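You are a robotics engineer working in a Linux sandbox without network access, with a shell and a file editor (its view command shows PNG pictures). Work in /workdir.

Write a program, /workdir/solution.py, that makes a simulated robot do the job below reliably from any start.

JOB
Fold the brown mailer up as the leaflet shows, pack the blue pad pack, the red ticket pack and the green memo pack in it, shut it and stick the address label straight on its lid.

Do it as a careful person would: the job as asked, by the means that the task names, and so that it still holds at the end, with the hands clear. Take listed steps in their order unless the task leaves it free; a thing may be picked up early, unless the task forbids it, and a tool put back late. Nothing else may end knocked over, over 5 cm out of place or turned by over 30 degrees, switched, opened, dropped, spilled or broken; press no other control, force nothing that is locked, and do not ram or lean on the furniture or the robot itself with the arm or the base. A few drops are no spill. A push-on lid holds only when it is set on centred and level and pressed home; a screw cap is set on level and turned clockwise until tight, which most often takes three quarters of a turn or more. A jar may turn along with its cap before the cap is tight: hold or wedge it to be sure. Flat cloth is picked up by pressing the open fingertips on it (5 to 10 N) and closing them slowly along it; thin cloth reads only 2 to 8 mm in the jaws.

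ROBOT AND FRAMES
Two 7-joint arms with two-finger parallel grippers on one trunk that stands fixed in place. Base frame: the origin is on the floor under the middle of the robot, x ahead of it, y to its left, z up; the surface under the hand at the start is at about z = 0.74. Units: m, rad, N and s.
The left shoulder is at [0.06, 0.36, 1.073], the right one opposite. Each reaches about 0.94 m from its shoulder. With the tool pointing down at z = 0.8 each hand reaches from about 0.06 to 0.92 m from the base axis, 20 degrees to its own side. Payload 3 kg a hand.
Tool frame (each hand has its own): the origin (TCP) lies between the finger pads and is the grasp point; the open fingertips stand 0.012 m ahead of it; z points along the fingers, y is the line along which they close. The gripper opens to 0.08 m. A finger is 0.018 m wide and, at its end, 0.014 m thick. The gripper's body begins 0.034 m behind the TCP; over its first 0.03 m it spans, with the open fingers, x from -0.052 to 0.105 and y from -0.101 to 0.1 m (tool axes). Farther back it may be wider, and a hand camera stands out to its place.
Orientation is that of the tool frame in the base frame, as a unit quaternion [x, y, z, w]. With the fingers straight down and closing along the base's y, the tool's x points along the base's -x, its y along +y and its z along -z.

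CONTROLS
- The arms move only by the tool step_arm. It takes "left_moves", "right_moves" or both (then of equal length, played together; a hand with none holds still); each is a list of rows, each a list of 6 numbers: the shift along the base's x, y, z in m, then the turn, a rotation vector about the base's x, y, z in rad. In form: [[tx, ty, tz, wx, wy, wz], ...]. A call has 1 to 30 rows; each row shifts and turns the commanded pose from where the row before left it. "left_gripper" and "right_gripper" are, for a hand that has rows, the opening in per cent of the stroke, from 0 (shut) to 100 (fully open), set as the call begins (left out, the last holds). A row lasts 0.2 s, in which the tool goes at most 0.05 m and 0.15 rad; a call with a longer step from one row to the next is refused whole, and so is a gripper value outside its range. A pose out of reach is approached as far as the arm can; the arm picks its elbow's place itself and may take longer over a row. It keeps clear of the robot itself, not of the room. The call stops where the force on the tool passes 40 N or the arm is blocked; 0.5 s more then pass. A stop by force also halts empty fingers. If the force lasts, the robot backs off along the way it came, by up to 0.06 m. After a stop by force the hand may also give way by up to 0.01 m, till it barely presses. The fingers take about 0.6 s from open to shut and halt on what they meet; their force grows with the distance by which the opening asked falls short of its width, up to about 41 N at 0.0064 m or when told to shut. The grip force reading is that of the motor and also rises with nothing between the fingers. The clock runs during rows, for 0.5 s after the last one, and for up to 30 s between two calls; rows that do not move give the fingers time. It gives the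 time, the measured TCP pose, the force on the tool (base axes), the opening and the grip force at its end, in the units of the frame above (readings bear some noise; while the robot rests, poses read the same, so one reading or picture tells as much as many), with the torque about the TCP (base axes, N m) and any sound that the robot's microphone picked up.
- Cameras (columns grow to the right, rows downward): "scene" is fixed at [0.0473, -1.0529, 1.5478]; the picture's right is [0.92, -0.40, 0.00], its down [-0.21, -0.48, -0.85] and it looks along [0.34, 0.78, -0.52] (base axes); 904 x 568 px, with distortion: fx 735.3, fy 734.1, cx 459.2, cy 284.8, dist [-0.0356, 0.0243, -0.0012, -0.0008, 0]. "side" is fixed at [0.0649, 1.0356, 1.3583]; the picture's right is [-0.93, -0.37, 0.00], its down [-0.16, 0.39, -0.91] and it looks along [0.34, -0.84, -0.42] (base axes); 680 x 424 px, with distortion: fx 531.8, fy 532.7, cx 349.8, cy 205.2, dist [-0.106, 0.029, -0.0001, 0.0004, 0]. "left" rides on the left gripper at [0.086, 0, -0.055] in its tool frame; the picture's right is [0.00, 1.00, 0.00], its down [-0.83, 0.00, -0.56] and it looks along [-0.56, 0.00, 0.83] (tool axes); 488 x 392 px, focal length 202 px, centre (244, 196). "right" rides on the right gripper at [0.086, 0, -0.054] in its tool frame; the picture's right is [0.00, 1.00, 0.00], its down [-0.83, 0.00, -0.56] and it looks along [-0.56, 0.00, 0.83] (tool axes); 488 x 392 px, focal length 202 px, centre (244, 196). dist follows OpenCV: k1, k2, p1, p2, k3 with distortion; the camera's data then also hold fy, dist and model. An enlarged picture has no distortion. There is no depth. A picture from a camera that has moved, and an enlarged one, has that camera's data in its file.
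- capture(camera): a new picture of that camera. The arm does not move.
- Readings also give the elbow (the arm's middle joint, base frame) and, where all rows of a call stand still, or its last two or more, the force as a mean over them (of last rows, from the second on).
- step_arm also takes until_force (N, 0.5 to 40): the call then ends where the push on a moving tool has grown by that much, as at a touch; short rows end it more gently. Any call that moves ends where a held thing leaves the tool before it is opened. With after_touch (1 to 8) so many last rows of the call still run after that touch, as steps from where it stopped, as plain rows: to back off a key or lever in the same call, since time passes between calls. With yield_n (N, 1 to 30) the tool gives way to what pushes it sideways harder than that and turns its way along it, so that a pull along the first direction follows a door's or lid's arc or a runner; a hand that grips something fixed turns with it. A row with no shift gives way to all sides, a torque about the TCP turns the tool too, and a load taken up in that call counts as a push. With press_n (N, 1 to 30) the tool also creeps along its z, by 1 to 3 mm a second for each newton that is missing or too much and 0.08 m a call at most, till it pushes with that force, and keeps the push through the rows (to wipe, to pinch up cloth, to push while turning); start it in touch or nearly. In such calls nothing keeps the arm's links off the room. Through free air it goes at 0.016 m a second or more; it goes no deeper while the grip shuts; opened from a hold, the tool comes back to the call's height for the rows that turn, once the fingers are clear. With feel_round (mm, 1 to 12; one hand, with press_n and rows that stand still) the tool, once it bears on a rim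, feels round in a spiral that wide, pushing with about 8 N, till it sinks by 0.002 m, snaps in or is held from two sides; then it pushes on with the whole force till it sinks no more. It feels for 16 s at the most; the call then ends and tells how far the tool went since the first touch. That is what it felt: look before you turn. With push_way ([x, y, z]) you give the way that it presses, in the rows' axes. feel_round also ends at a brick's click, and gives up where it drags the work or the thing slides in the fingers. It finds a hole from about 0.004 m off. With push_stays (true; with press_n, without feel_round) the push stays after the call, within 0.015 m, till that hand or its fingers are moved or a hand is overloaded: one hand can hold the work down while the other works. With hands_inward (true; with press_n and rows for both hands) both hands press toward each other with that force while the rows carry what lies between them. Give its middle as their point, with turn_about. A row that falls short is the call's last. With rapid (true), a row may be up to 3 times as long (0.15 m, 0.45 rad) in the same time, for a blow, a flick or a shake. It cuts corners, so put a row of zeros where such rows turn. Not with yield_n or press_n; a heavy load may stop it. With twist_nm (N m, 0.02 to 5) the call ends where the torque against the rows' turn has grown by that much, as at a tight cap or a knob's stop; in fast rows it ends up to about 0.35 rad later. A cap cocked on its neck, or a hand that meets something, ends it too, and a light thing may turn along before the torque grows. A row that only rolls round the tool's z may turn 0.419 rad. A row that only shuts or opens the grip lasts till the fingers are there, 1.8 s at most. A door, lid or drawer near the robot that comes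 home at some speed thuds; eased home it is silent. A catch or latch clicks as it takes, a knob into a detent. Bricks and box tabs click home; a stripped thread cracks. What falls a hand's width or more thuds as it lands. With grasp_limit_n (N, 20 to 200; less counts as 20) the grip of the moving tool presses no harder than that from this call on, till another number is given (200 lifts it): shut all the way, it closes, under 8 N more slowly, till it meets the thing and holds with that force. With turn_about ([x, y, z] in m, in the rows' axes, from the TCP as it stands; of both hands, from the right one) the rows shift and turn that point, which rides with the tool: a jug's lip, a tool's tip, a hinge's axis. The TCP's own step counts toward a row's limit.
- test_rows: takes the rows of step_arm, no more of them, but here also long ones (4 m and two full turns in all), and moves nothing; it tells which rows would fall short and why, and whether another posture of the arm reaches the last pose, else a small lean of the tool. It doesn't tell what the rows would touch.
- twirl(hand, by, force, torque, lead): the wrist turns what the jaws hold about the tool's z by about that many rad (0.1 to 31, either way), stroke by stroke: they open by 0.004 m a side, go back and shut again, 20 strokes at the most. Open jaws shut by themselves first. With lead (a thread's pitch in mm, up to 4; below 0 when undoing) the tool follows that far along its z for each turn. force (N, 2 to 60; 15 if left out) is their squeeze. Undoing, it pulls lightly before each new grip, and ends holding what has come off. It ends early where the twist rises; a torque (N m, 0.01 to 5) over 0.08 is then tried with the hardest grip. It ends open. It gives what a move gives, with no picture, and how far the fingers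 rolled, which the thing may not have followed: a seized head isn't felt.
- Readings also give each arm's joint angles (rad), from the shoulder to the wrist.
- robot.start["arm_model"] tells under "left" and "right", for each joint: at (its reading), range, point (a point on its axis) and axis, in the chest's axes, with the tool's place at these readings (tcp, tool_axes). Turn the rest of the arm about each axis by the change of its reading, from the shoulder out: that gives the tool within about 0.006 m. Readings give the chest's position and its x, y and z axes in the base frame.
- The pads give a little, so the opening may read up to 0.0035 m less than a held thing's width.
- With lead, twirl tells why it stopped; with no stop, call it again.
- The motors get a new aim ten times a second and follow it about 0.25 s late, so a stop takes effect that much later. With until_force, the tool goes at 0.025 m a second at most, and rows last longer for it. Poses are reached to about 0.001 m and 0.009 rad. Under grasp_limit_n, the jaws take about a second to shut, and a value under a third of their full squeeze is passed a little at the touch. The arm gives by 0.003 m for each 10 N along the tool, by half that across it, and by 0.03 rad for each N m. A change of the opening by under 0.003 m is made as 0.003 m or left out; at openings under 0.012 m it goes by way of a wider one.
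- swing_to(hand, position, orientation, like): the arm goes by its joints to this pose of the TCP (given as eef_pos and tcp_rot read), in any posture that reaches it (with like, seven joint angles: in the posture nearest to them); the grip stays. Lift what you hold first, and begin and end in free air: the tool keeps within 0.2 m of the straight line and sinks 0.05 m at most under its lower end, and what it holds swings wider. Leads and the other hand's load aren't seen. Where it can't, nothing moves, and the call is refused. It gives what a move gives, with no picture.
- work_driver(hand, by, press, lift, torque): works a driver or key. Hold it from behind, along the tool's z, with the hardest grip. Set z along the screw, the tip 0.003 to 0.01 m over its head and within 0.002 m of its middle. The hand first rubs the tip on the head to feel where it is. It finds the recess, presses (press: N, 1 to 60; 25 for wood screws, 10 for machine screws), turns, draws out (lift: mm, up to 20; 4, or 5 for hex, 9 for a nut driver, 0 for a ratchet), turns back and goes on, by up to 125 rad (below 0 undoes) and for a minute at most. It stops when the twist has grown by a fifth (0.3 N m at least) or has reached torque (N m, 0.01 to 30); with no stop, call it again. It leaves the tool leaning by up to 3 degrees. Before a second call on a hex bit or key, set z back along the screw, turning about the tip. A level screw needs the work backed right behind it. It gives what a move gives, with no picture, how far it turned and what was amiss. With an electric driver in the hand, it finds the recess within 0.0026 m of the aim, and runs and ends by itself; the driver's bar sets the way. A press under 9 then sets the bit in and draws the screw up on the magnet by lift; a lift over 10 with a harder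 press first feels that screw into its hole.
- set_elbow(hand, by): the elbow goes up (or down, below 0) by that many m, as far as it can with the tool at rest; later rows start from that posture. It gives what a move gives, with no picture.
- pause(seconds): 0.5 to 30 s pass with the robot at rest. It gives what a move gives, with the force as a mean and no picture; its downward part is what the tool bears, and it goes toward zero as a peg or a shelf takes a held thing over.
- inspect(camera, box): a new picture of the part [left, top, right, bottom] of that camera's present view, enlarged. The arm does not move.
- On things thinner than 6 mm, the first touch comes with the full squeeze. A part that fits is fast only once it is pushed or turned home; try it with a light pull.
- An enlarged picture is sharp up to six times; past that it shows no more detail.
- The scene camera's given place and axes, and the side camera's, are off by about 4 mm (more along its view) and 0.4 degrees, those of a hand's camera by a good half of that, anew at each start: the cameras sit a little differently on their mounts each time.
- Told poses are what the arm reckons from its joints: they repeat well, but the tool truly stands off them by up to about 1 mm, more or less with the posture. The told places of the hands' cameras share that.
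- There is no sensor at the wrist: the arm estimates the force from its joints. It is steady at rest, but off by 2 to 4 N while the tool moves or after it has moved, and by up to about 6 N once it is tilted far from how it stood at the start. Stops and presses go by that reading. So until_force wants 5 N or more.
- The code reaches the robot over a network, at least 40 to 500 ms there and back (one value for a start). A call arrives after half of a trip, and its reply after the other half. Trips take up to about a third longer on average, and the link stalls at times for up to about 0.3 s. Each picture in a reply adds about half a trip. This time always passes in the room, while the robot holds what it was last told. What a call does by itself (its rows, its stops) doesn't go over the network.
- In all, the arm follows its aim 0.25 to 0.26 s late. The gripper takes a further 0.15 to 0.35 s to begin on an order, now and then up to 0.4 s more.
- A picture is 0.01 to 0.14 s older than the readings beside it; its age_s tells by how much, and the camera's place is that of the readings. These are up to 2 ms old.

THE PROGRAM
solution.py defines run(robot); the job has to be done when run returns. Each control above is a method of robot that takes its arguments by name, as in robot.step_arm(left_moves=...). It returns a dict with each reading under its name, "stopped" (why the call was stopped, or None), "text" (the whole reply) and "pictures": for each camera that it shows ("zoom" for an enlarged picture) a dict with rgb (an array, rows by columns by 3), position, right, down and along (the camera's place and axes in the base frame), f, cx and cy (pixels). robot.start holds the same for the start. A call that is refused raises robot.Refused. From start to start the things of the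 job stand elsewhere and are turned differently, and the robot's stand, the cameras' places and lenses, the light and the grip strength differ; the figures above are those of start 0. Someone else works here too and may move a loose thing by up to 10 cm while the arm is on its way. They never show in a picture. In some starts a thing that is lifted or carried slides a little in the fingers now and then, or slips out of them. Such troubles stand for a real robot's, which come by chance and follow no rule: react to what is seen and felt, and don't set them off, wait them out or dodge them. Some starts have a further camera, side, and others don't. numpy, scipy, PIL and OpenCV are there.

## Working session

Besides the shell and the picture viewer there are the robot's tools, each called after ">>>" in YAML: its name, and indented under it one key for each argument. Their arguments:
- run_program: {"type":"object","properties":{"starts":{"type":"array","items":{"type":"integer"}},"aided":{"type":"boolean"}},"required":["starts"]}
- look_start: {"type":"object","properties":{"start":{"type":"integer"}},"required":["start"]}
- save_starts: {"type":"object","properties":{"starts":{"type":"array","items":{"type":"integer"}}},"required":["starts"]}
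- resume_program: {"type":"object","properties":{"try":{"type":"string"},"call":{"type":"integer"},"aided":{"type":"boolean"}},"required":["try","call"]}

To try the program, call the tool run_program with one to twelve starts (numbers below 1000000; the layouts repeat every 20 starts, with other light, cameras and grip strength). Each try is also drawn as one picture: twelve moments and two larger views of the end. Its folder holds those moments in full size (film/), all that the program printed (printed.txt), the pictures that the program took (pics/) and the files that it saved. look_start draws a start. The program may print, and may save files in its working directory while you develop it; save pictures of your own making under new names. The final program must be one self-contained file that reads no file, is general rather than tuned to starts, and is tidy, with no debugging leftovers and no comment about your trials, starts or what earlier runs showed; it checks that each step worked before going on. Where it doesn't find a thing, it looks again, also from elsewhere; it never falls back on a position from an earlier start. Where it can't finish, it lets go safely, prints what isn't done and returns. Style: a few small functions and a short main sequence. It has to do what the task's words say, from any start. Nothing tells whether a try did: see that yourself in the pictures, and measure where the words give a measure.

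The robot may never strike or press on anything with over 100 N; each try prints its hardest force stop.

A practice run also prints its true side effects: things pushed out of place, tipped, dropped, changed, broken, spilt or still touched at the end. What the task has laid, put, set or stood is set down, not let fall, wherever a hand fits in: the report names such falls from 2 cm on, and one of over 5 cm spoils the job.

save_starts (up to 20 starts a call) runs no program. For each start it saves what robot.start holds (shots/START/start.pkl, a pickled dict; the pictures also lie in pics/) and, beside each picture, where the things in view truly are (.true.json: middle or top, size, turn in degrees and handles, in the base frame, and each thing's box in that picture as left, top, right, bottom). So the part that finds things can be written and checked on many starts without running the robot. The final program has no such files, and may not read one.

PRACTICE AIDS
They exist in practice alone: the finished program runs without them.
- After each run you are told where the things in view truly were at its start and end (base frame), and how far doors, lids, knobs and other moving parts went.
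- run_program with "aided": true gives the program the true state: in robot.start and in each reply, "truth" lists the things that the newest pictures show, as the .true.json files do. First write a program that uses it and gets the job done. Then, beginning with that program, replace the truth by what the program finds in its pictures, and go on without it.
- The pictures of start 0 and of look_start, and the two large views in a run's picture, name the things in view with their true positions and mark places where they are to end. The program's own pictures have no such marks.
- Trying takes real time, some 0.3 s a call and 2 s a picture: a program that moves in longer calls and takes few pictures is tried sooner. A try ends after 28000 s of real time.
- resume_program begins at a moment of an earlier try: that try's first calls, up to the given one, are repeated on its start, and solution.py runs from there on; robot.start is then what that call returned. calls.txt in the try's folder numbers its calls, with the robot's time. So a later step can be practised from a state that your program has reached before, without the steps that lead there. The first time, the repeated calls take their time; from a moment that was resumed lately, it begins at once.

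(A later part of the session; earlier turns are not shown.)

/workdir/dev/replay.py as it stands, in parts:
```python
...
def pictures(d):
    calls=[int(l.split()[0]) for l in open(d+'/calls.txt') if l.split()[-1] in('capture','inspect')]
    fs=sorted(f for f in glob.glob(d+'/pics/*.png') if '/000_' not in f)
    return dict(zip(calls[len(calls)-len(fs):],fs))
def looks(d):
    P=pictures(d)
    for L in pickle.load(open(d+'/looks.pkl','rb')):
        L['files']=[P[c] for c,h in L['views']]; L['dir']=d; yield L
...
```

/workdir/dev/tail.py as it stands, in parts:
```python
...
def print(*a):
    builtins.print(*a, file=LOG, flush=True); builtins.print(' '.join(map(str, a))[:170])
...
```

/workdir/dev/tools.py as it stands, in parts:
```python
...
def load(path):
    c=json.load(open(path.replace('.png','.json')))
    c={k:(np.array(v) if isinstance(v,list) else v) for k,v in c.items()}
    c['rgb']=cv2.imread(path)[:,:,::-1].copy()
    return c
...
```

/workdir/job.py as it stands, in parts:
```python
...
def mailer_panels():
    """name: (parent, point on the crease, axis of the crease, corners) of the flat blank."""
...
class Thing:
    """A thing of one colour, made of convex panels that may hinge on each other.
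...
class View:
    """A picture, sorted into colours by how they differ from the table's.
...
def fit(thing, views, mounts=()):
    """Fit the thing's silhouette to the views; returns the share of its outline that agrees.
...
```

```bash
cd /workdir; ls runs | tail -15
```

```text
run042: FULL BOX formed (resume 042 end; box .452,.048 yaw 0). 2nd roll works without holder from the squeeze on
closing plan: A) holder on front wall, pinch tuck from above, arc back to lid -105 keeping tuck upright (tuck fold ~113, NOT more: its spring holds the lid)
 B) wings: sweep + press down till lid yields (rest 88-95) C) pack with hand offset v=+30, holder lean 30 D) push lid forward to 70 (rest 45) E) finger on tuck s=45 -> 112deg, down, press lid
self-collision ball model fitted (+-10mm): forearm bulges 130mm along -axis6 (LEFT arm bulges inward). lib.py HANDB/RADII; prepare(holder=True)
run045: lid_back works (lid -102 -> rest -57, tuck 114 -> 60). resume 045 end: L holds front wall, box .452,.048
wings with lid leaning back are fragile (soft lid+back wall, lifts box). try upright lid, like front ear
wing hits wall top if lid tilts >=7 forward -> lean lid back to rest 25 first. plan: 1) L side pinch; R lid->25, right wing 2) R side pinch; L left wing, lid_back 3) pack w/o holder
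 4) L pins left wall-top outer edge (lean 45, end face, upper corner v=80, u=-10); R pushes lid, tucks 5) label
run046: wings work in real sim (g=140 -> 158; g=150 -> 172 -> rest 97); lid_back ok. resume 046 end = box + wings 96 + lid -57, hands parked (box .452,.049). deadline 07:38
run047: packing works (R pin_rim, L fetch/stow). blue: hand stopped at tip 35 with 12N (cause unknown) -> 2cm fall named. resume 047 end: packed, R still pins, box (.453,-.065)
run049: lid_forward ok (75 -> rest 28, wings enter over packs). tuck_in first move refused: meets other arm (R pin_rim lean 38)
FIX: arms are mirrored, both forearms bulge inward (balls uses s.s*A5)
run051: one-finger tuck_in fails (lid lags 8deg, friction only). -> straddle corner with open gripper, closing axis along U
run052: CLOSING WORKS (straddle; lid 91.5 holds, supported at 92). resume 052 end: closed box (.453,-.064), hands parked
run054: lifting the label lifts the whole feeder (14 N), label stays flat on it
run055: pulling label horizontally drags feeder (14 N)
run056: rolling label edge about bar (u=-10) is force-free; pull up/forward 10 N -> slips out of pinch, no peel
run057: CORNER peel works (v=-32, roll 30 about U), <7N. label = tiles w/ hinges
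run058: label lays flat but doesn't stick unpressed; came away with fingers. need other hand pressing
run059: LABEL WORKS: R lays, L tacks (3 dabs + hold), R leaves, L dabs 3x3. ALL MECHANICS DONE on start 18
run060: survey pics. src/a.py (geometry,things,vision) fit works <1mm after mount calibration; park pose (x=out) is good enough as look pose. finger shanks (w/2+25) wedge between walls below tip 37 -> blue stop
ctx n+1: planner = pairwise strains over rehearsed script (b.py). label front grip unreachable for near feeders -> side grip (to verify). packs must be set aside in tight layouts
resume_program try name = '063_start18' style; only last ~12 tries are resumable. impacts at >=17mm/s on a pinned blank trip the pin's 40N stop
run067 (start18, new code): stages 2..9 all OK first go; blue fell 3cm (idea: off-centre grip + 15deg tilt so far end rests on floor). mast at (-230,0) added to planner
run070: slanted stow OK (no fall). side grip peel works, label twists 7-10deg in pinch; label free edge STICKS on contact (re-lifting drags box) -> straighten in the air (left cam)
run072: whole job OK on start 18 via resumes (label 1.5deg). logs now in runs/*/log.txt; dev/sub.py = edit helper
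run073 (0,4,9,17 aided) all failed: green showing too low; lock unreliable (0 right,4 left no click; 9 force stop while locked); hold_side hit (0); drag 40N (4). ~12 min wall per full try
062_start18
063_start18
064_start18
065_start18
066_start18
067_start18
068_start18
069_start18
070_start18
071_start18
072_start18
073_start0
073_start17
073_start4
073_start9
```

```bash
cd /workdir && for r in runs/073_start0* runs/073_start4* runs/073_start9*; do echo "#### $r"; cut -c1-190 $r/log.txt | grep -v " blue \| red \| green \| white "; done | head -150
```

```text
#### runs/073_start0
== 0 find the things #0 0s cpu 0
== 1 make room #8 14s cpu 11
 #10 14s locate_all brown [ 362.5 -103.   -19.5] q0.99 s0.98 err[-0.5 -1.   0.5] 
 #53 114s locate_all brown [ 362.4 -102.9  -19.4] q0.99 s0.98 err[-0.6 -0.9  0.6] 
== 2 raise the front wall #86 178s cpu 24
 #88 178s locate_all brown [ 362.3 -103.1  -19.5] q0.99 s0.98 err[-0.7 -1.1  0.5] 
  place [344.3   6.9 -19.5]
 #91 183s drag brown [ 361.6 -104.2  -19.2] q0.96 s0.75 err[-1.4 -2.2  0.8] 
 #98 199s drag brown [341.5 -18.5 -21. ] q1.00 s0.98 err[-1.5 -0.5 -0. ] 
  place [343.5   1.5 -21. ]
 #102 206s pin brown [341.2 -19.  -20.8] q0.88 s0.79 err[-1.8 -1.   0.2] 
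 #108 214s work brown [341.3 -20.4 -20.6] q0.81 s0.84 err[-1.7 -2.4  0.4] 
 #120 253s crease brown [343.5 -22.2 -20.2] q0.79 s0.82 err[-1.5 -2.2  0.8] front=84/82
== 3 raise the back wall #122 260s cpu 28
 #124 260s locate_all brown [342.9 -19.9 -20.5] q0.99 s0.98 err[-1.1 -0.9  0.5] 
  place [462.   40.    7.5]
 #128 270s hold_front brown [343.2 -19.6 -20.5] q0.91 s0.95 err[-0.8 -0.6  0.5] 
 #135 282s action brown [460.8  41.3   8. ] q0.92 s0.91 err[-1.2  0.3  0. ] 
 #138 290s pin brown [460.8  39.2   8. ] q0.93 s0.46 err[-1.2 -1.8  0. ] 
 #152 323s pin brown [459.7  37.8   6.7] q0.68 s0.61 err[ 0.7 -0.2 -0.3] tilt3 back=38/32
 #163 357s work brown [456.8  36.4   7. ] q0.85 s0.75 err[-1.2 -1.6  0. ] back=79/80
 #172 392s crease brown [455.3  36.7   7.4] q0.85 s0.57 err[-1.7 -1.3  0.4] back=85/87 rbe=0/-10
== 4 close the left side #174 397s cpu 34
 #176 397s locate_all brown [455.3  37.9   7.6] q0.82 s0.79 err[-0.7 -0.1  0.6] lbe=0/-10 rbe=0/-10
  place [486. -56. -15.]
 #180 406s hold_front brown [455.5  38.4   7.6] q0.78 s0.43 err[-0.5  0.4  0.6] lbe=0/-10 rbe=0/-10
 #187 417s action brown [484.7 -56.2 -14.6] q0.90 s0.86 err[-1.3  0.8  0.4] rbe=0/-10
 #198 449s crease brown [485.  -57.5 -14.7] q0.98 s0.91 err[-1.  -0.5  0.3] lbe=89 rbe=0/-8
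 #205 471s crease brown [484.5 -56.9 -14.5] q0.97 s0.93 err[-1.5  0.1  0.5] lfe=85/90 rbe=0/-8
   #228 lock_side stopped in row 5 (left hand): the held thing left the tool; the commanded pose is now the  []
   #232 lock_side  ['heard: click']
== 5 close the right side #239 561s cpu 40
 #241 561s locate_all brown [483.9 -57.8 -14.5] q0.96 s0.93 err[-1.1 -0.8  0.5] ltop=84/90 rbe=0/-8
  place [522.  76. -15.]
 #245 571s hold_front brown [483.3 -58.  -14.6] q0.96 s0.70 err[-1.7 -1.   0.4] ltop=84/90 linner=96/89 rbe=0/-8
 #252 585s action brown [520.9  76.5 -14.3] q0.97 s0.62 err[-2.1 -1.5  0.7] ltop=84/90 linner=96/89
 #264 621s crease brown [521.   77.2 -14.3] q1.00 s0.61 err[-2.  -0.8  0.7] ltop=84/90 linner=96/89 rbe=98/97
 #272 647s crease brown [521.1  76.8 -14.2] q1.00 s0.62 err[-1.9 -1.2  0.8] ltop=84/90 linner=96/89 rfe=89/91
   #293 lock_side stopped in row 5 (right hand): the held thing left the tool; the commanded pose is now the []
close the right side: the right side wall did not lock
 #306 720s locate_all brown [525.9  76.1 -13.7] q0.95 s0.64 err[-1.1  0.1  0.3] ltop=84/90 rbe=98/90 router=0/90 rtop=0/76 rinner=0/103
  place [522.  76. -15.]
 #309 727s hold_front brown [524.7  76.2 -13.2] q0.96 s0.30 err[-2.3  0.2  0.8] ltop=84/90 linner=96/89 rbe=98/90 router=0/90 rtop=0/76 rinner=0/103
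 #316 739s action brown [520.1  77.6 -14.6] q1.00 s0.50 err[-2.9  0.6  0.4] ltop=84/90 linner=96/89
   #338 lock_side  ['heard: click']
== 6 fold the right wing #345 806s cpu 49
 #347 806s locate_all brown [524.3  76.3 -13.9] q1.00 s0.80 err[-1.7  0.3  1.1] ltop=84/90
  place [522.   -8.    7.5]
 #351 818s hold_side brown [524.6  76.3 -13.9] q0.96 s0.71 err[-1.4  0.3  1.1] ltop=84/90 linner=96/89
   #352 hold_side stopped in row 5 (left hand): the force on the tool passed its limit at 50 N (the readings []
fold the right wing: left hand: stopped in row 5 (left hand): the force on the tool passed its limit at 50 N (the readings are from after the stop); the commanded pose is now the measured on
 #357 828s locate_all brown [525.5  76.7 -14.1] q1.00 s0.79 err[-1.5  0.7  0.9] ltop=84/90 linner=96/89
  place [522. -44.  15.]
 #361 836s hold_side brown [525.8  76.  -14.1] q0.97 s0.68 err[-1.2  0.   0.9] ltop=84/90 linner=96/89
   #362 hold_side stopped in row 6 (left hand): the force on the tool passed its limit at 62 N (the readings []
fold the right wing: left hand: stopped in row 6 (left hand): the force on the tool passed its limit at 62 N (the readings are from after the stop); the commanded pose is now the measured on
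 #367 847s locate_all brown [528.4  75.7 -14.3] q1.00 s0.79 err[-1.6  0.7  0.7] ltop=84/90 linner=96/89
  place [534.   -8.    7.5]
 #371 855s hold_side brown [528.9  75.  -14.4] q0.96 s0.64 err[-1.1  0.   0.6] ltop=84/90 linner=96/89
   #372 hold_side stopped in row 5 (left hand): the force on the tool passed its limit at 40 N (the readings []
fold the right wing: left hand: stopped in row 5 (left hand): the force on the tool passed its limit at 40 N (the readings are from after the stop); the commanded pose is now the measured on
NOT DONE
#### runs/073_start4
== 0 find the things #0 0s cpu 0
== 1 make room #8 14s cpu 12
 #10 14s locate_all brown [524.3   3.5  13.1] q0.98 s0.98 err[-1.7  1.5  0.1] 
== 2 raise the front wall #16 42s cpu 17
 #18 42s locate_all brown [524.4   3.4  13. ] q0.99 s0.96 err[-1.6  1.4  0. ] 
  place [430.4  23.4  13. ]
 #27 67s drag brown [523.7   2.2  13.1] q0.91 s0.75 err[-2.3  0.2  0.1] 
 #34 83s drag brown [443.8  14.4  12.9] q1.00 s0.98 err[-0.2  1.4 -0.1] 
  place [429.8  24.4  12.9]
 #37 88s drag brown [442.8  13.2  13.1] q0.91 s0.82 err[-1.2  0.2  0.1] 
   #40 drag stopped in row 3 (left hand): the force on the tool passed its limit at 40 N (the readings []
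raise the front wall: left hand: stopped in row 3 (left hand): the force on the tool passed its limit at 40 N (the readings are from after the stop); the commanded pose is now the measured o
 #45 102s locate_all brown [442.6  15.   12.9] q1.00 s0.98 err[-0.4  1.  -0.1] 
  place [428.6  25.   12.9]
 #48 108s drag brown [441.6  13.8  13.1] q0.91 s0.82 err[-1.4 -0.2  0.1] 
 #55 120s drag brown [434.1  21.2  12.6] q1.00 s0.98 err[-0.9  1.2 -0.4] 
  place [432.1  21.2  12.6]
 #58 127s pin brown [433.1  20.9  12.8] q0.89 s0.80 err[-1.9  0.9 -0.2] 
 #64 135s work brown [433.8  18.7  12.9] q0.78 s0.79 err[-1.2 -1.3 -0.1] 
 #77 174s crease brown [436.9  17.9  13.2] q0.77 s0.79 err[-1.1 -1.1  0.2] front=83/83
== 3 raise the back wall #79 182s cpu 23
 #81 182s locate_all brown [436.2  20.4  12.8] q1.00 s0.96 err[-0.8  1.4 -0.2] 
  place [438.    4.    7.5]
 #85 191s hold_front brown [435.4  21.1  12.6] q0.98 s0.96 err[-1.6  2.1 -0.4] 
 #92 201s action brown [437.1   2.5   7.5] q0.99 s0.89 err[-0.9  0.5 -0.5] 
 #96 210s pin brown [436.8   1.8   7.5] q0.93 s0.48 err[-1.2  0.8 -0.5] 
 #110 242s pin brown [439.1  -0.1   6.1] q0.70 s0.62 err[ 3.1  1.9 -0.9] tilt3 back=40/32
 #121 277s work brown [433.1  -1.9   6.6] q0.93 s0.79 err[-0.9  0.1 -0.4] back=77/78
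 #130 312s crease brown [432.1  -1.7   7. ] q0.90 s0.88 err[-1.9  0.3 -1. ] back=85/87 rbe=0/-10
== 4 close the left side #132 317s cpu 29
 #134 317s locate_all brown [433.   -1.3   7.3] q0.92 s0.84 err[-0.   1.7 -0.7] lbe=0/-10 rbe=0/-10
  place [486. -44.   0.]
 #138 327s hold_front brown [431.8  -1.2   7. ] q0.81 s0.88 err[-1.2  1.8 -1. ] lbe=0/-10 rbe=0/-10
 #145 337s action brown [483.5 -45.5  -0.2] q0.90 s0.71 err[-2.5  1.5 -0.2] rbe=0/-10
 #156 371s crease brown [484.5 -46.8  -0.3] q0.77 s0.61 err[-1.5  0.2 -0.3] lbe=94 rbe=0/-8
 #163 394s crease brown [484.5 -46.1  -0.4] q0.98 s0.80 err[-1.5  0.9 -0.4] lfe=87/91 rbe=0/-8
   #186 lock_side stopped in row 5 (left hand): the held thing left the tool; the commanded pose is now the  []
close the left side: the left side wall did not lock
 #201 485s locate_all brown [485.  -45.3  -0.2] q0.68 s0.62 err[-2.   2.7 -0.2] tuck=0/7 louter=0/52 ltop=0/49 linner=0/65 rbe=0/-8
 #209 503s locate_all brown [486.4 -45.8  -0.5] q0.78 s0.62 err[-0.6  2.2 -0.5] tuck=0/7 louter=0/52 ltop=0/49 linner=0/65 rbe=0/-8
NOT DONE
#### runs/073_start9
== 0 find the things #0 0s cpu 0
== 1 make room #8 15s cpu 12
 #10 15s locate_all brown [479.8  87.3 -32.6] q0.98 s0.98 err[-1.2  0.3  0.4] 
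== 2 raise the front wall #40 96s cpu 17
 #42 96s locate_all brown [479.6  87.3 -32.5] q0.99 s0.98 err[-1.4  0.3  0.5] 
  place [429.6  67.3 -32.5]
 #45 101s drag brown [479.3  86.8 -32.4] q0.95 s0.84 err[-1.7 -0.2  0.6] 
 #52 114s drag brown [442.6  77.5 -32. ] q1.00 s0.98 err[-1.4 -0.5  0. ] 
  place [432.6  67.5 -32. ]
 #55 119s drag brown [442.1  77.5 -31.9] q0.91 s0.82 err[-1.9 -0.5  0.1] 
 #62 130s drag brown [437.1  71.9 -31.8] q1.00 s0.98 err[-0.9 -0.1  0.2] 
  place [431.1  61.9 -31.8]
 #65 136s drag brown [436.4  71.1 -31.6] q0.94 s0.82 err[-1.6 -0.9  0.4] 
 #72 147s drag brown [435.2  66.7 -31.6] q1.00 s0.98 err[-0.8 -0.3  0.4] 
 #76 154s pin brown [434.7  66.1 -31.5] q0.91 s0.84 err[-1.3 -0.9  0.5] 
 #82 162s work brown [434.9  65.  -31.7] q0.83 s0.84 err[-2.1 -1.   0.3] 
 #95 204s crease brown [437.1  62.6 -31.5] q0.77 s0.82 err[-2.9 -1.4  0.5] front=85/82
== 3 raise the back wall #97 210s cpu 22
 #99 210s locate_all brown [437.   65.1 -31.7] q0.99 s0.96 err[-1.   0.1  0.3] 
  place [450.  112.   -7.5]
 #103 220s hold_front brown [437.7  67.3 -31.9] q0.92 s0.96 err[-0.3  2.3  0.1] 
 #110 230s action brown [448.2 111.1  -6.9] q0.98 s0.84 err[-0.8  0.1  0.1] 
 #113 237s pin brown [448.  109.8  -7. ] q0.90 s0.50 err[-1.  -1.2 -0. ] 
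 #127 271s pin brown [449.9 108.4  -8.3] q0.70 s0.55 err[ 2.9 -0.6 -0.3] tilt3 front=88/82 back=39/32
 #137 305s work brown [443.7 109.   -7.4] q0.94 s0.77 err[-1.3  1.  -0.4] back=78/78
 #146 341s crease brown [442.6 109.3  -7. ] q0.93 s0.68 err[-1.4  0.3 -0. ] back=86/87 rbe=0/-11
== 4 close the left side #148 346s cpu 28
 #150 346s locate_all brown [443.  108.2  -6.8] q0.88 s0.80 err[-1.   0.2  0.2] lbe=0/-11 rbe=0/-11
  place [522. -20.   0.]
 #154 355s hold_front brown [442.8 108.9  -6.9] q0.85 s0.79 err[-1.2  0.9  0.1] lbe=0/-11 rbe=0/-11
 #161 368s action brown [521.4 -20.2   0.4] q0.89 s0.71 err[-1.6  0.8  0.4] rbe=0/-11
 #172 401s crease brown [521.9 -20.8   0.4] q0.85 s0.48 err[-1.1  0.2  0.4] back=84/72 lbe=107 rbe=0/-8
close the left side: the fold "left back ear" stands at 107 degrees
 #177 410s locate_all brown [521.3 -20.2   0.2] q0.87 s0.88 err[-1.7  0.8  0.2] lbe=105/88 rbe=0/-8
  place [522. -20.   0.]
 #181 422s hold_front brown [521.4 -19.5   0.3] q0.91 s0.80 err[-1.6  1.5  0.3] rbe=0/-8
 #188 433s action brown [520.7 -19.7   0.9] q0.98 s0.75 err[-1.3  0.3  0.9] rbe=0/-8
 #195 456s crease brown [520.6 -20.    0.7] q0.98 s0.75 err[-1.4  1.   0.7] lfe=85/90 rbe=0/-8
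   #217 lock_side stopped in row 4 (left hand): the held thing left the tool; the commanded pose is now the  []
   #222 lock_side stopped in row 21 (left hand): the force on the tool passed its limit at 40 N (the reading ['heard: click']
close the left side: left hand: stopped in row 21 (left hand): the force on the tool passed its limit at 40 N (the readings are from after the stop); the commanded pose is now the measured o
 #230 547s locate_all brown [521.1 -19.8   0.4] q0.67 s0.36 err[-1.9  1.2  0.4] back=77/89 tuck=0/6 lfe=85/90 louter=0/90 ltop=0/90 rbe=0/-8
  place [522. -20.   0.]
 #240 574s hold_front brown NOT FOUND [521.1 -19.8   0.4] q0.23 s0.20 err[-1.9  1.2  0.4] back=77/89 tuck=0/6 lfe=85/90 louter=0/90 ltop=0/90 rbe=0/-8
```

```bash
cd /workdir && ls runs/073_start0/ runs/073_start0/pics | tail -50; sed -n '349,353p' runs/073_start0/calls.txt | cut -c1-400; cat dev/replay.py
```

```text
285_left.json
285_left.png
292_right.json
292_right.png
293_left.json
293_left.png
305_right.json
305_right.png
306_left.json
306_left.png
314_right.json
314_right.png
315_left.json
315_left.png
350_right.json
350_right.png
351_left.json
351_left.png
353_right.json
353_right.png
354_left.json
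354_left.png
360_right.json
360_right.png
361_left.json
361_left.png
393_right.json
393_right.png
394_left.json
394_left.png
397_right.json
397_right.png
398_left.json
398_left.png
403_right.json
403_right.png
404_left.json
404_left.png
407_right.json
407_right.png
408_left.json
408_left.png
414_right.json
414_right.png
415_left.json
415_left.png
418_right.json
418_right.png
419_left.json
419_left.png
349 818.0 s step_arm
350 818.1 s capture
351 818.5 s capture
352 820.6 s step_arm
353 822.5 s step_arm
"""python dev/replay.py run call [colour] : redo a look, draw it"""
import sys,glob,pickle,time; sys.path[:0]=['/workdir','/workdir/dev']
from job import *; from tools import load
np.set_printoptions(precision=1,suppress=True,linewidth=200)
SHORT=lambda n:(n.replace('brown mailer ','').replace('lid wing','wing').replace('wall top','top').replace(' wall','').replace(' flap',''))
def pictures(d):
    calls=[int(l.split()[0]) for l in open(d+'/calls.txt') if l.split()[-1] in('capture','inspect')]
    fs=sorted(f for f in glob.glob(d+'/pics/*.png') if '/000_' not in f)
    return dict(zip(calls[len(calls)-len(fs):],fs))
def looks(d):
    P=pictures(d)
    for L in pickle.load(open(d+'/looks.pkl','rb')):
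        L['files']=[P[c] for c,h in L['views']]; L['dir']=d; yield L
def restore(L):
    pics=[load(f) for f in L['files']]; views=[View(p,L['cams'][h][1],L['cams'][h][0]) for p,(c,h) in zip(pics,L['views'])]
    B=L['before']; th=Thing(B['name'],B['colour'],mailer_panels() if B['colour']=='brown' else B['panels']); th.state.update(B['state']); th.slack=dict(B['slack']); th.fresh=list(B['fresh'])
    return th,views,pics
def draw(views,th,pics,sc=.75):
    F=[]
    for v,p in zip(views,pics):
        im=cv2.resize(p['rgb'][:,:,::-1],None,fx=2,fy=2)
        for s in th.solids(th.frame): cv2.polylines(im,[cv2.convexHull(np.clip(v.project(v.seen(s)),-3000,3000).astype(np.float32)).astype(np.int32)],True,(255,255,0),1)
        for x,y in v.outline(th).astype(int): cv2.circle(im,(int(x),int(y)),2,(255,0,255),-1)
        F.append(cv2.resize(im,None,fx=sc,fy=sc,interpolation=cv2.INTER_AREA))
    return F
def sheet(F,cols=2):
    F=F+[F[0]*0]*(-len(F)%cols); cv2.imwrite('/workdir/pics/a.png',np.vstack([np.hstack(F[i:i+cols]) for i in range(0,len(F),cols)]))
def versus(th,T):
    t=T.get(th.name); o=''
    if t: e=th.place-[1000*t['centre'][0],1000*t['centre'][1],t['yaw']+90*(th.colour in('brown','white'))]; e[2]=(e[2]+90)%180-90; o=f"err{e} tilt{th.state['pitch']:.0f}/{t['tilt']}"
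    now={SHORT(n):t['now'] for n,t in T.items() if 'now' in t}
    return o+' '+' '.join(f'{k}={th.state[k]:.0f}/{now[k]:.0f}' for k in th.panels if k in now and (k in th.fresh or abs(now[k]-th.state[k])>3))
if __name__=='__main__':
    d=glob.glob(f'/workdir/runs/{sys.argv[1]}*')[0]; F=[]; col=(sys.argv[3:] or ['brown'])[0]
    for n in eval(sys.argv[2]+','):
        L=[L for L in looks(d) if L['n']==n and L['before']['colour']==col][0]; th,views,pics=restore(L)
        q=fit(th,views); print(n,th.place,f'q{q:.2f} s{showing(th,views):.2f}',versus(th,L['truth'])); F+=draw(views,th,pics)
    sheet(F)
```

```bash
cd /workdir && export OMP_NUM_THREADS=1 OPENBLAS_NUM_THREADS=1 && python dev/replay.py 073_start0 351 && ls runs/073_start0 runs/073_start0/film
```

```text
351 [524.6  76.3 -13.9] q0.96 s0.71 err[-1.4  0.3  1.1] tilt-0/0 left top=84/90 left inner=96/89
runs/073_start0:
calls.txt
film
film.png
log.txt
looks.pkl
pics
printed.txt
solution.py
state0.pkl
state1.pkl
state2.pkl
state3.pkl
state4.pkl
state5.pkl
state6.pkl

runs/073_start0/film:
00_0s.png
01_36s.png
02_74s.png
03_103s.png
04_137s.png
05_178s.png
06_270s.png
07_343s.png
08_434s.png
09_548s.png
10_759s.png
11_865s.png
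```

View /workdir/pics/a.png

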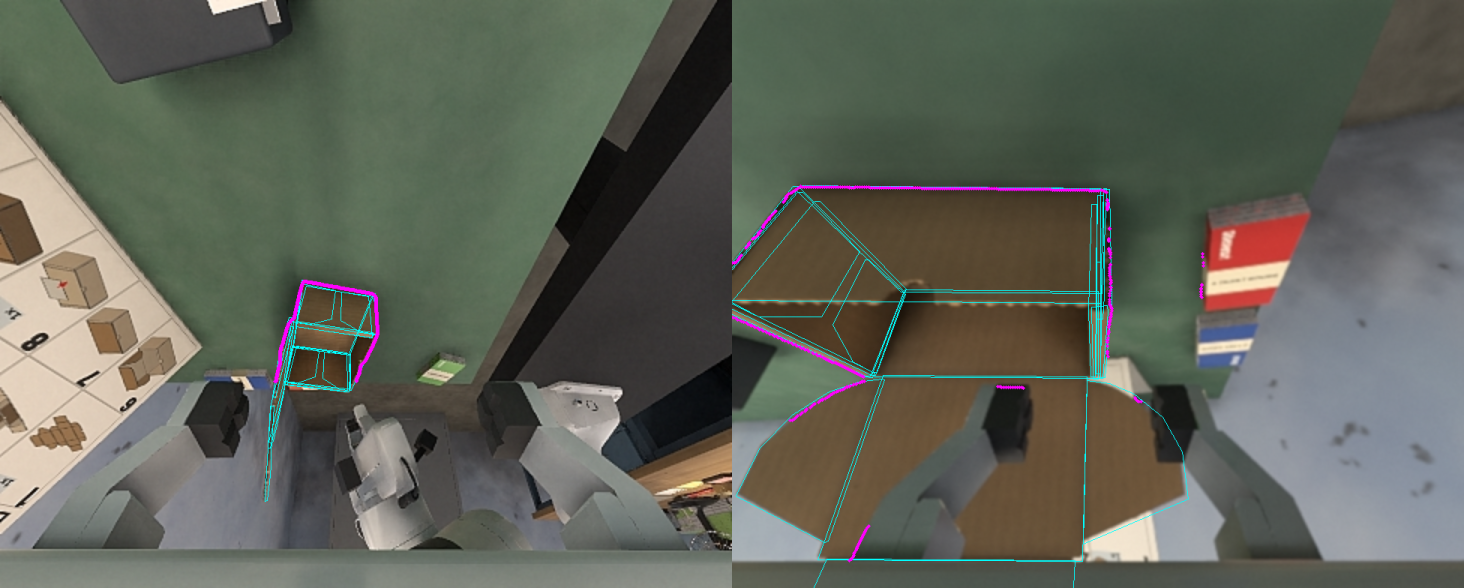

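```bash
cd /workdir && for r in runs/073_start* runs/072*; do echo "## $r"; grep -h "locate_all\|survey" $r/log.txt | grep -o " \(brown\|blue\|red\|green\|white\) .*err\[[^]]*\]" | sed 's/q0.*err//; s/q1.*err//' | awk '!seen[$1]++' ; done; python - <<'E'
import pickle,glob,numpy as np
np.set_printoptions(precision=2,suppress=True)
for f in glob.glob('runs/07[23]*/looks.pkl'):
    L=pickle.load(open(f,'rb'))[-1]; print(f,{h:c[0] for h,c in L['cams'].items()})
E
ls runs | head -70 | tr '\n' ' '; cat dev/vt.py dev/tools.py
```

```text
## runs/073_start0
 blue [433.5 200.1 -82.1] [-2.5 -0.9  0.9]
 red [602.2 191.9  84.4] [-2.8 -0.1  0.4]
 green [323.5 203.9  75.3] [-2.5 -1.1  0.3]
 white [ 531.1 -339.8   10.7] [-0.9  0.2  0.7]
 brown [ 362.5 -103.   -19.5] [-0.5 -1.   0.5]
## runs/073_start17
 blue [479.5 236.  -83.1] [-1.5 -2.  -0.1]
 red [623.3 239.3  41.2] [-2.7 -1.7  0.2]
 green [357.9 244.1  52.9] [-1.1 -1.9 -0.1]
 white [ 507.6 -331.9   22.4] [-2.4  0.1  0.4]
 brown [376.3 -78.3  13.3] [-1.7 -0.3  0.3]
## runs/073_start4
 blue [633.1 335.5  31.4] [-0.9 -0.5  0.4]
 red [628.9 238.2  -1.2] [-1.1  0.2 -0.2]
 green [442.5 349.8  54.9] [-0.5 -0.2 -0.1]
 white [ 627.9 -223.5    7.9] [-4.1  2.5 -0.1]
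 brown [524.3   3.5  13.1] [-1.7  1.5  0.1]
## runs/073_start9
 blue [677.2 350.8 -31.7] [-1.8  0.8  0.3]
 red [695.7 238.7   8.8] [-2.3  0.7 -0.2]
 green [411.2 319.  -55.8] [-1.8 -2.   1.2]
 white [ 645.8 -209.1  -28.7] [-1.2  2.9  0.3]
 brown [479.8  87.3 -32.6] [-1.2  0.3  0.4]
## runs/072_start18
 brown [496.7 -18.7  -0.3] [-0.3  0.3 -0.3]
 white [ 560.8 -270.1  -32.3] [-1.2 -1.1 -0.3]
runs/073_start0/looks.pkl {'right': array([ 0.28, -1.91,  0.42, -0.22,  0.2 , -0.56]), 'left': array([ 0.95, -1.39,  3.65,  0.12,  0.18, -0.35])}
runs/073_start17/looks.pkl {'right': array([ 0.34,  0.42,  0.24, -0.14, -0.03,  0.16]), 'left': array([-0.01,  0.72,  0.89, -0.05, -0.19, -0.15])}
runs/073_start4/looks.pkl {'right': array([ 0.5 , -1.32,  8.1 , -0.02, -0.18,  0.35]), 'left': array([ 0.64,  2.92, -0.88, -0.17, -0.01, -0.04])}
runs/072_start18/looks.pkl {'right': array([ 1.02, -3.17,  1.53, -0.05,  0.08, -0.23]), 'left': array([-2.8 ,  0.96,  6.56, -0.12,  0.15,  0.24])}
runs/073_start9/looks.pkl {'right': array([ 1.17,  1.11,  0.76, -0.13,  0.18, -0.02]), 'left': array([-2.45,  0.12,  1.95,  0.12,  0.16, -0.37])}
002_start8 003_start8 004_start18 005_start18 006_start18 007_start18 008_start18 009_start10 010_start10 011_start18 012_start10 013_start0 014_start10 015_start10 016_start10 017_start10 018_start10 019_start10 020_start10 021_start10 022_start10 023_start18 024_start18 025_start18 026_start18 027_start18 028_start18 029_start18 030_start18 031_start18 032_start18 033_start18 034_start18 035_start18 036_start18 037_start18 038_start18 039_start18 040_start18 041_start18 042_start18 043_start18 044_start18 045_start18 046_start18 047_start18 048_start18 049_start18 050_start18 051_start18 052_start18 053_start18 054_start18 055_start18 056_start18 057_start18 058_start18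 059_start18 060_start0 060_start1 060_start2 061_start18 062_start18 063_start18 064_start18 065_start18 066_start18 067_start18 068_start18 069_start18 import sys,glob,time,json,numpy as np,cv2
sys.path[:0]=['dev','src']; from layouts import truth,load
from a import *
np.set_printoptions(precision=2,suppress=True,linewidth=200)
def exact(t):
    "blank pose from all panel middles"
    m=t['brown mailer']; return m['centre'][0]*1000,m['centre'][1]*1000,m['yaw']+90
def draw(views,things,pics,path='pics/a.png',cols=3,sc=.5):
    F=[]
    for v,p in zip(views,pics):
        im=cv2.resize(p['rgb'][:,:,::-1],None,fx=2,fy=2)
        for th in things:
            for s in th.solids(th.frame): cv2.polylines(im,[cv2.convexHull(np.clip(v.project(s),-3000,3000).astype(np.float32)).astype(np.int32)],True,(255,255,0),1)
            for x,y in v.outline(th.colour).astype(int): cv2.circle(im,(int(x),int(y)),2,(255,0,255),-1)
        F.append(cv2.resize(im,None,fx=sc,fy=sc,interpolation=cv2.INTER_AREA))
    F+=[F[0]*0]*(-len(F)%cols); cv2.imwrite(path,np.vstack([np.hstack(F[i:i+cols]) for i in range(0,len(F),cols)]))
if __name__=='__main__':
  for k in range(3):
    t=truth(k); fs=sorted(f for f in glob.glob(f'runs/060_start{k}/pics/*t.png') if '/000' not in f); pics=[load(f) for f in fs]
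    mounts={h:np.zeros(6) for h in('left','right')}; H_=[f.split('_')[-1][:-4] for f in fs]
    tc={h:table_colour(pics[H_.index(h)]['rgb']) for h in mounts}
    views=[View(p,tc[h],mounts[h]) for p,h in zip(pics,H_)]
    box=Thing('brown mailer','brown',mailer_panels()); t0=time.time(); search(box,views[:4]); t1=time.time()
    S=dict(x=20,y=20,yaw=10); st=lambda b:np.array([b.state[a] for a in S])
    print(k,'search',st(box)-exact(t),round(t1-t0,1)); q=fit(box,views,S); print(' raw',st(box)-exact(t),round(q,2))
    q=fit(box,views,S,mounts.values()); print(' cal',st(box)-exact(t),round(q,2),mounts,round(time.time()-t1,1))
    ref=st(box)
    for v in views: q=fit(box,[v],S); print('   one',st(box)-ref,round(q,2))
    things=[box]
    for n,c,l,w in(('blue pad pack','blue',120,52),('red ticket pack','red',100,50),('green memo pack','green',85,55),('address label','white',60,80)):
        th=Thing.block(n,c,l,w,*((75.3,75.6) if c=='white' else (0,16))); search(th,views[:4]); q=fit(th,views[:4],S); x=t[n]; things.append(th)
        e=st(th)-[x['centre'][0]*1000,x['centre'][1]*1000,x['yaw']+90*(c=='white')]; e[2]=(e[2]+90)%180-90; print('  ',n,e,round(q,2))
    if k==0: draw(views,things,pics)
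import cv2, json, numpy as np
def load(path):
    c=json.load(open(path.replace('.png','.json')))
    c={k:(np.array(v) if isinstance(v,list) else v) for k,v in c.items()}
    c['rgb']=cv2.imread(path)[:,:,::-1].copy()
    return c
def project(c,P):
    d=np.asarray(P,float)-c['position']
    z=d@c['along']; x=d@c['right']/z; y=d@c['down']/z
    if 'dist' in c:
        k1,k2,p1,p2,k3=c['dist']; r2=x*x+y*y; g=1+k1*r2+k2*r2*r2+k3*r2**3
        x,y=x*g+2*p1*x*y+p2*(r2+2*x*x), y*g+p1*(r2+2*y*y)+2*p2*x*y
    return np.stack([c['cx']+c['f']*x,c['cy']+c.get('fy',c['f'])*y],-1)
def ortho(c,o,ang,ur,vr,z,res):
    u=np.arange(ur[1],ur[0],-res); v=np.arange(vr[1],vr[0],-res)
    U,V=np.meshgrid(u,v,indexing='ij')
    P=np.stack([o[0]+U*np.cos(ang)-V*np.sin(ang),o[1]+U*np.sin(ang)+V*np.cos(ang),U*0+z],-1)
    p=(project(c,P)-0.5).astype(np.float32)
    im=cv2.remap(c['rgb'],p[...,0],p[...,1],cv2.INTER_CUBIC)
    h,w=c['rgb'].shape[:2]
    ok=(p[...,0]>=0)&(p[...,0]<=w-1)&(p[...,1]>=0)&(p[...,1]<=h-1)
    return im,ok
```

```bash
cd /workdir && export OMP_NUM_THREADS=1 OPENBLAS_NUM_THREADS=1 && cat dev/layouts.py && cat > /tmp/bias.py <<'E'
import sys,glob,pickle; sys.path[:0]=['/workdir','/workdir/dev']
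from job import *; from tools import load; from replay import looks,restore,pictures
np.set_printoptions(precision=2,suppress=True,linewidth=200)
for d in sorted(glob.glob('/workdir/runs/073*')):
    Ls=list(looks(d)); P=pictures(d); cams=Ls[0]['cams']
    L=[L for L in Ls if L['before']['colour']=='brown'][0]; T=L['truth']['brown mailer']; tr=np.array([1000*T['centre'][0],1000*T['centre'][1],T['yaw']+90])
    print(d[-12:],T)
    for c in sorted(P)[:4]:
        h=P[c].split('_')[-1][:-4]; o=[]
        for mount in (np.zeros(6),cams[h][0]):
            th=Thing('b','brown',mailer_panels()); th.state.update(zip(('x','y','yaw'),tr))
            v=View(load(P[c]),cams[h][1],mount); q=fit(th,[v]); o.append(th.place-tr)
        print('  ',c,h,o, v.eye, v.axes[2])
E
python /tmp/bias.py
```

```text
import json,glob,pickle,sys,numpy as np,cv2
sys.path.insert(0,'dev'); from tools import *
def truth(k):
    t={}
    for f in glob.glob(f'shots/{k}/pics/*.true.json'): t.update({x['name']:x for x in json.load(open(f))['things']})
    return t
if __name__=='__main__':
    tiles=[]
    for k in range(20):
        t=truth(k); m=t['brown mailer']; o=np.array(m['centre'][:2])
        acc=None
        for cam in ('scene','side','left','right'):
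            c=load(f'shots/{k}/pics/000_{cam}.png'); im,ok=ortho(c,o,0,(-.22,.42),(-.45,.45),.74,.003)
            hsv=cv2.cvtColor(im,cv2.COLOR_RGB2HSV); good=ok&(hsv[...,1]>50)
            if acc is None: acc=im*ok[...,None]; have=good
            else: put=good&~have; acc[put]=im[put]; have|=good
        cv2.putText(acc,str(k),(3,14),0,.5,(255,255,0),1); tiles.append(acc[:,:,::-1])
    cv2.imwrite('pics/a.png',np.vstack([np.hstack(tiles[i:i+5]) for i in range(0,20,5)]))
s/073_start0 {'name': 'brown mailer', 'centre': [0.363, -0.102, 0.741], 'size': [0.166, 0.103, 0.003], 'yaw': -110.0, 'tilt': 0, 'foot_top_z': [0.74, 0.743], 'when': 10}
   2 right [array([ 1.26, -1.97, -0.07]), array([ 0.05, -0.85,  0.52])] [ 348.4 -190.   365.3] [ 0.18 -0.   -0.98]
   4 left [array([ 0.02, -5.97,  0.2 ]), array([-0.2 , -0.52,  0.49])] [346.6 189.6 365.3] [ 0.18 -0.   -0.98]
   6 right [array([ 1.9 ,  0.17, -0.18]), array([-0.32, -1.45,  0.53])] [ 469.6 -486.5  307.1] [-0.    0.72 -0.69]
   8 left [array([-4.73, -3.23,  0.03]), array([-0.89, -0.85,  0.44])] [468.7 286.8 308.2] [ 0.01 -0.72 -0.7 ]
/073_start17 {'name': 'brown mailer', 'centre': [0.378, -0.078, 0.741], 'size': [0.166, 0.103, 0.003], 'yaw': -77.0, 'tilt': 0, 'foot_top_z': [0.74, 0.743], 'when': 10}
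   2 right [array([-3.85, -0.5 ,  0.46]), array([-2.1 , -0.28,  0.31])] [ 348.1 -190.2  365.3] [ 0.18 -0.   -0.98]
   4 left [array([-3.71,  1.07,  0.27]), array([-1.96, -0.6 ,  0.38])] [347.1 189.1 365.8] [ 0.18 -0.   -0.98]
   6 right [array([-1.68, -2.66,  0.33]), array([-1.83, -0.13,  0.22])] [ 470.6 -467.3  306.5] [ 0.    0.72 -0.69]
   8 left [array([-0.16,  1.37,  0.27]), array([-1.82, -0.31,  0.31])] [470.  307.3 307.2] [-0.   -0.72 -0.69]
s/073_start4 {'name': 'brown mailer', 'centre': [0.526, 0.002, 0.741], 'size': [0.166, 0.103, 0.003], 'yaw': -77.0, 'tilt': 0, 'foot_top_z': [0.74, 0.743], 'when': 10}
   2 right [array([0.29, 8.05, 0.18]), array([-2.27,  2.14, -0.15])] [ 348.3 -190.2  365.6] [ 0.18  0.   -0.98]
   4 left [array([-6.82,  1.62,  0.14]), array([-2.05,  1.38,  0.18])] [346.  189.5 365.8] [ 0.18  0.   -0.98]
   6 right [array([-1.18,  3.74,  0.35]), array([-1.58,  1.97, -0.05])] [ 468.7 -387.4  306.3] [ 0.    0.73 -0.69]
   8 left [array([-3.09,  7.33,  0.12]), array([-1.66,  1.27,  0.15])] [470.7 386.9 306.8] [-0.   -0.72 -0.7 ]
s/073_start9 {'name': 'brown mailer', 'centre': [0.481, 0.087, 0.741], 'size': [0.166, 0.103, 0.003], 'yaw': -123.0, 'tilt': 0, 'foot_top_z': [0.74, 0.743], 'when': 10}
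   2 right [array([-3.37, -2.55,  0.36]), array([-1.2 ,  0.42,  0.39])] [ 348.4 -189.   365.8] [ 0.18 -0.   -0.98]
   4 left [array([-0.67,  0.5 ,  0.01]), array([-1.28,  0.34,  0.43])] [347.2 190.2 365.9] [ 0.18 -0.   -0.98]
   6 right [array([ 1.36, -2.74,  0.34]), array([-1.2 ,  0.23,  0.42])] [ 470.7 -307.2  307.1] [ 0.    0.72 -0.69]
   8 left [array([-0.03, -0.92, -0.02]), array([-1.24,  0.32,  0.43])] [469.  466.5 306.8] [-0.   -0.72 -0.69]
```

```bash
cd /workdir && for r in runs/06[3-9]* runs/07[0-2]*; do cat $r/log.txt $r/printed.txt 2>/dev/null | grep -A2 "  place" | grep "place\|action" | cut -c1-110; done | head -50; cat runs/073_start17/log.txt | cut -c1-150 | tail -22
```

```text
  place [405.4 -28.8  -4.7]
  place [428.4  20.5  -4.7]
  place [422.5  22.4  -5.8]
  place [405.6 -28.8  -4.7]
  place [406.4 -29.2  -4.7]
  place [405.5 -30.3  -3.8]
  place [405.5 -30.3  -3.9]
  place [405.6 -28.9  -4.7]
  place [405.2 -29.8  -4.8]
  place [402. -32.   0.]
 #106 224s action brown [402.1 -31.9  -0.5] q0.98 s0.93 err[ 0.1  0.1 -0.5] 
  place [498.  -20.   -7.5]
 #158 366s action brown [498.  -20.5  -7.8] q0.90 s0.86 err[-0.  -0.5  0.2] rbe=0/-9
  place [486.  88. -15.]
 #222 533s action brown [484.8  88.3 -14.8] q0.98 s0.64 err[-1.2  0.3  0.2] linner=96/92
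  place [522.  -8.  15.]
 #283 692s action brown [520.1 -10.1  15. ] q0.95 s0.75 err[ 0.1 -0.1 -0. ] 
  place [510.   40.   -7.5]
 #307 745s action brown [507.   42.7  -7. ] q0.97 s0.77 err[0.  0.7 0. ] rtop=84/90 rinner=96/90
  place [498. -20.   0.]
 #341 822s action brown [497.2 -19.    0.2] q1.00 s0.64 err[0.2 1.  0.2] lwing=97/92 rinner=96/90
  place [498.2   1.6  -0.1]
  place [498.1   1.8  -0.1]
  place [498. -20.   0.]
 #341 823s action brown [496.8 -19.2   0.3] q1.00 s0.64 err[-0.2  0.8  0.3] lwing=97/93 rinner=96/90
  place [498.7   1.4  -0.2]
  place [498.7   1.3  -0.3]
  place [498.7   1.3  -0.3]
make room: cannot find the green memo pack
 #51 112s locate_all brown [376.  -78.6  13.3] q0.99 s0.98 err[-2.  -0.6  0.3] 
 #51 112s locate_all white [ 507.8 -332.4   22.3] q0.95 s1.00 err[-2.2 -0.4  0.3] slope0 pitch0 z76
 #51 112s locate_all blue [731.8 246.2 -68.1] q0.99 s0.67 err[-4.2 -3.8 -0.1]
 #51 112s locate_all red [522.4 306.3   0.2] q0.93 s0.50 err[-2.6 -2.7  0.2]
 #51 112s locate_all green [357.1 243.7  52.9] q0.86 s0.46 err[-1.9 -2.3 -0.1]
 #54 122s fetch red [525.9 309.3   0.2] q0.86 s0.54 err[0.9 0.3 0.2]
 #64 141s make_room red [522.2 306.7   0.2] q0.92 s0.50 err[-2.8 -3.3  0.2]
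 #67 146s fetch green NOT FOUND [357.1 243.7  52.9] q0.86 s0.21 err[-1.9 -2.3 -0.1]
 #70 154s fetch green NOT FOUND [357.1 243.7  52.9] q0.86 s0.21 err[-1.9 -2.3 -0.1]
make room: cannot find the green memo pack
 #75 163s locate_all brown [376.2 -78.7  13.4] q0.99 s0.98 err[-1.8 -0.7  0.4] 
 #75 163s locate_all white [ 508.1 -332.4   22.3] q0.95 s1.00 err[-1.9 -0.4  0.3] slope0 pitch0 z76
 #75 163s locate_all blue [731.7 246.2 -68.1] q0.99 s0.67 err[-4.3 -3.8 -0.1]
 #75 163s locate_all red [522.2 306.8   0.1] q0.93 s0.46 err[-2.8 -3.2  0.1]
 #75 163s locate_all green [357.2 243.8  53. ] q0.88 s0.46 err[-1.8 -2.2 -0. ]
 #78 173s fetch red [525.8 310.1   0.3] q0.83 s0.54 err[0.8 0.1 0.3]
 #88 192s make_room red [520.3 307.   -0.3] q0.93 s0.46 err[-2.7 -3.  -0.3]
 #92 198s fetch green NOT FOUND [357.2 243.8  53. ] q0.85 s0.21 err[-1.8 -2.2 -0. ]
 #95 206s fetch green NOT FOUND [357.2 243.8  53. ] q0.85 s0.21 err[-1.8 -2.2 -0. ]
make room: cannot find the green memo pack
NOT DONE
```

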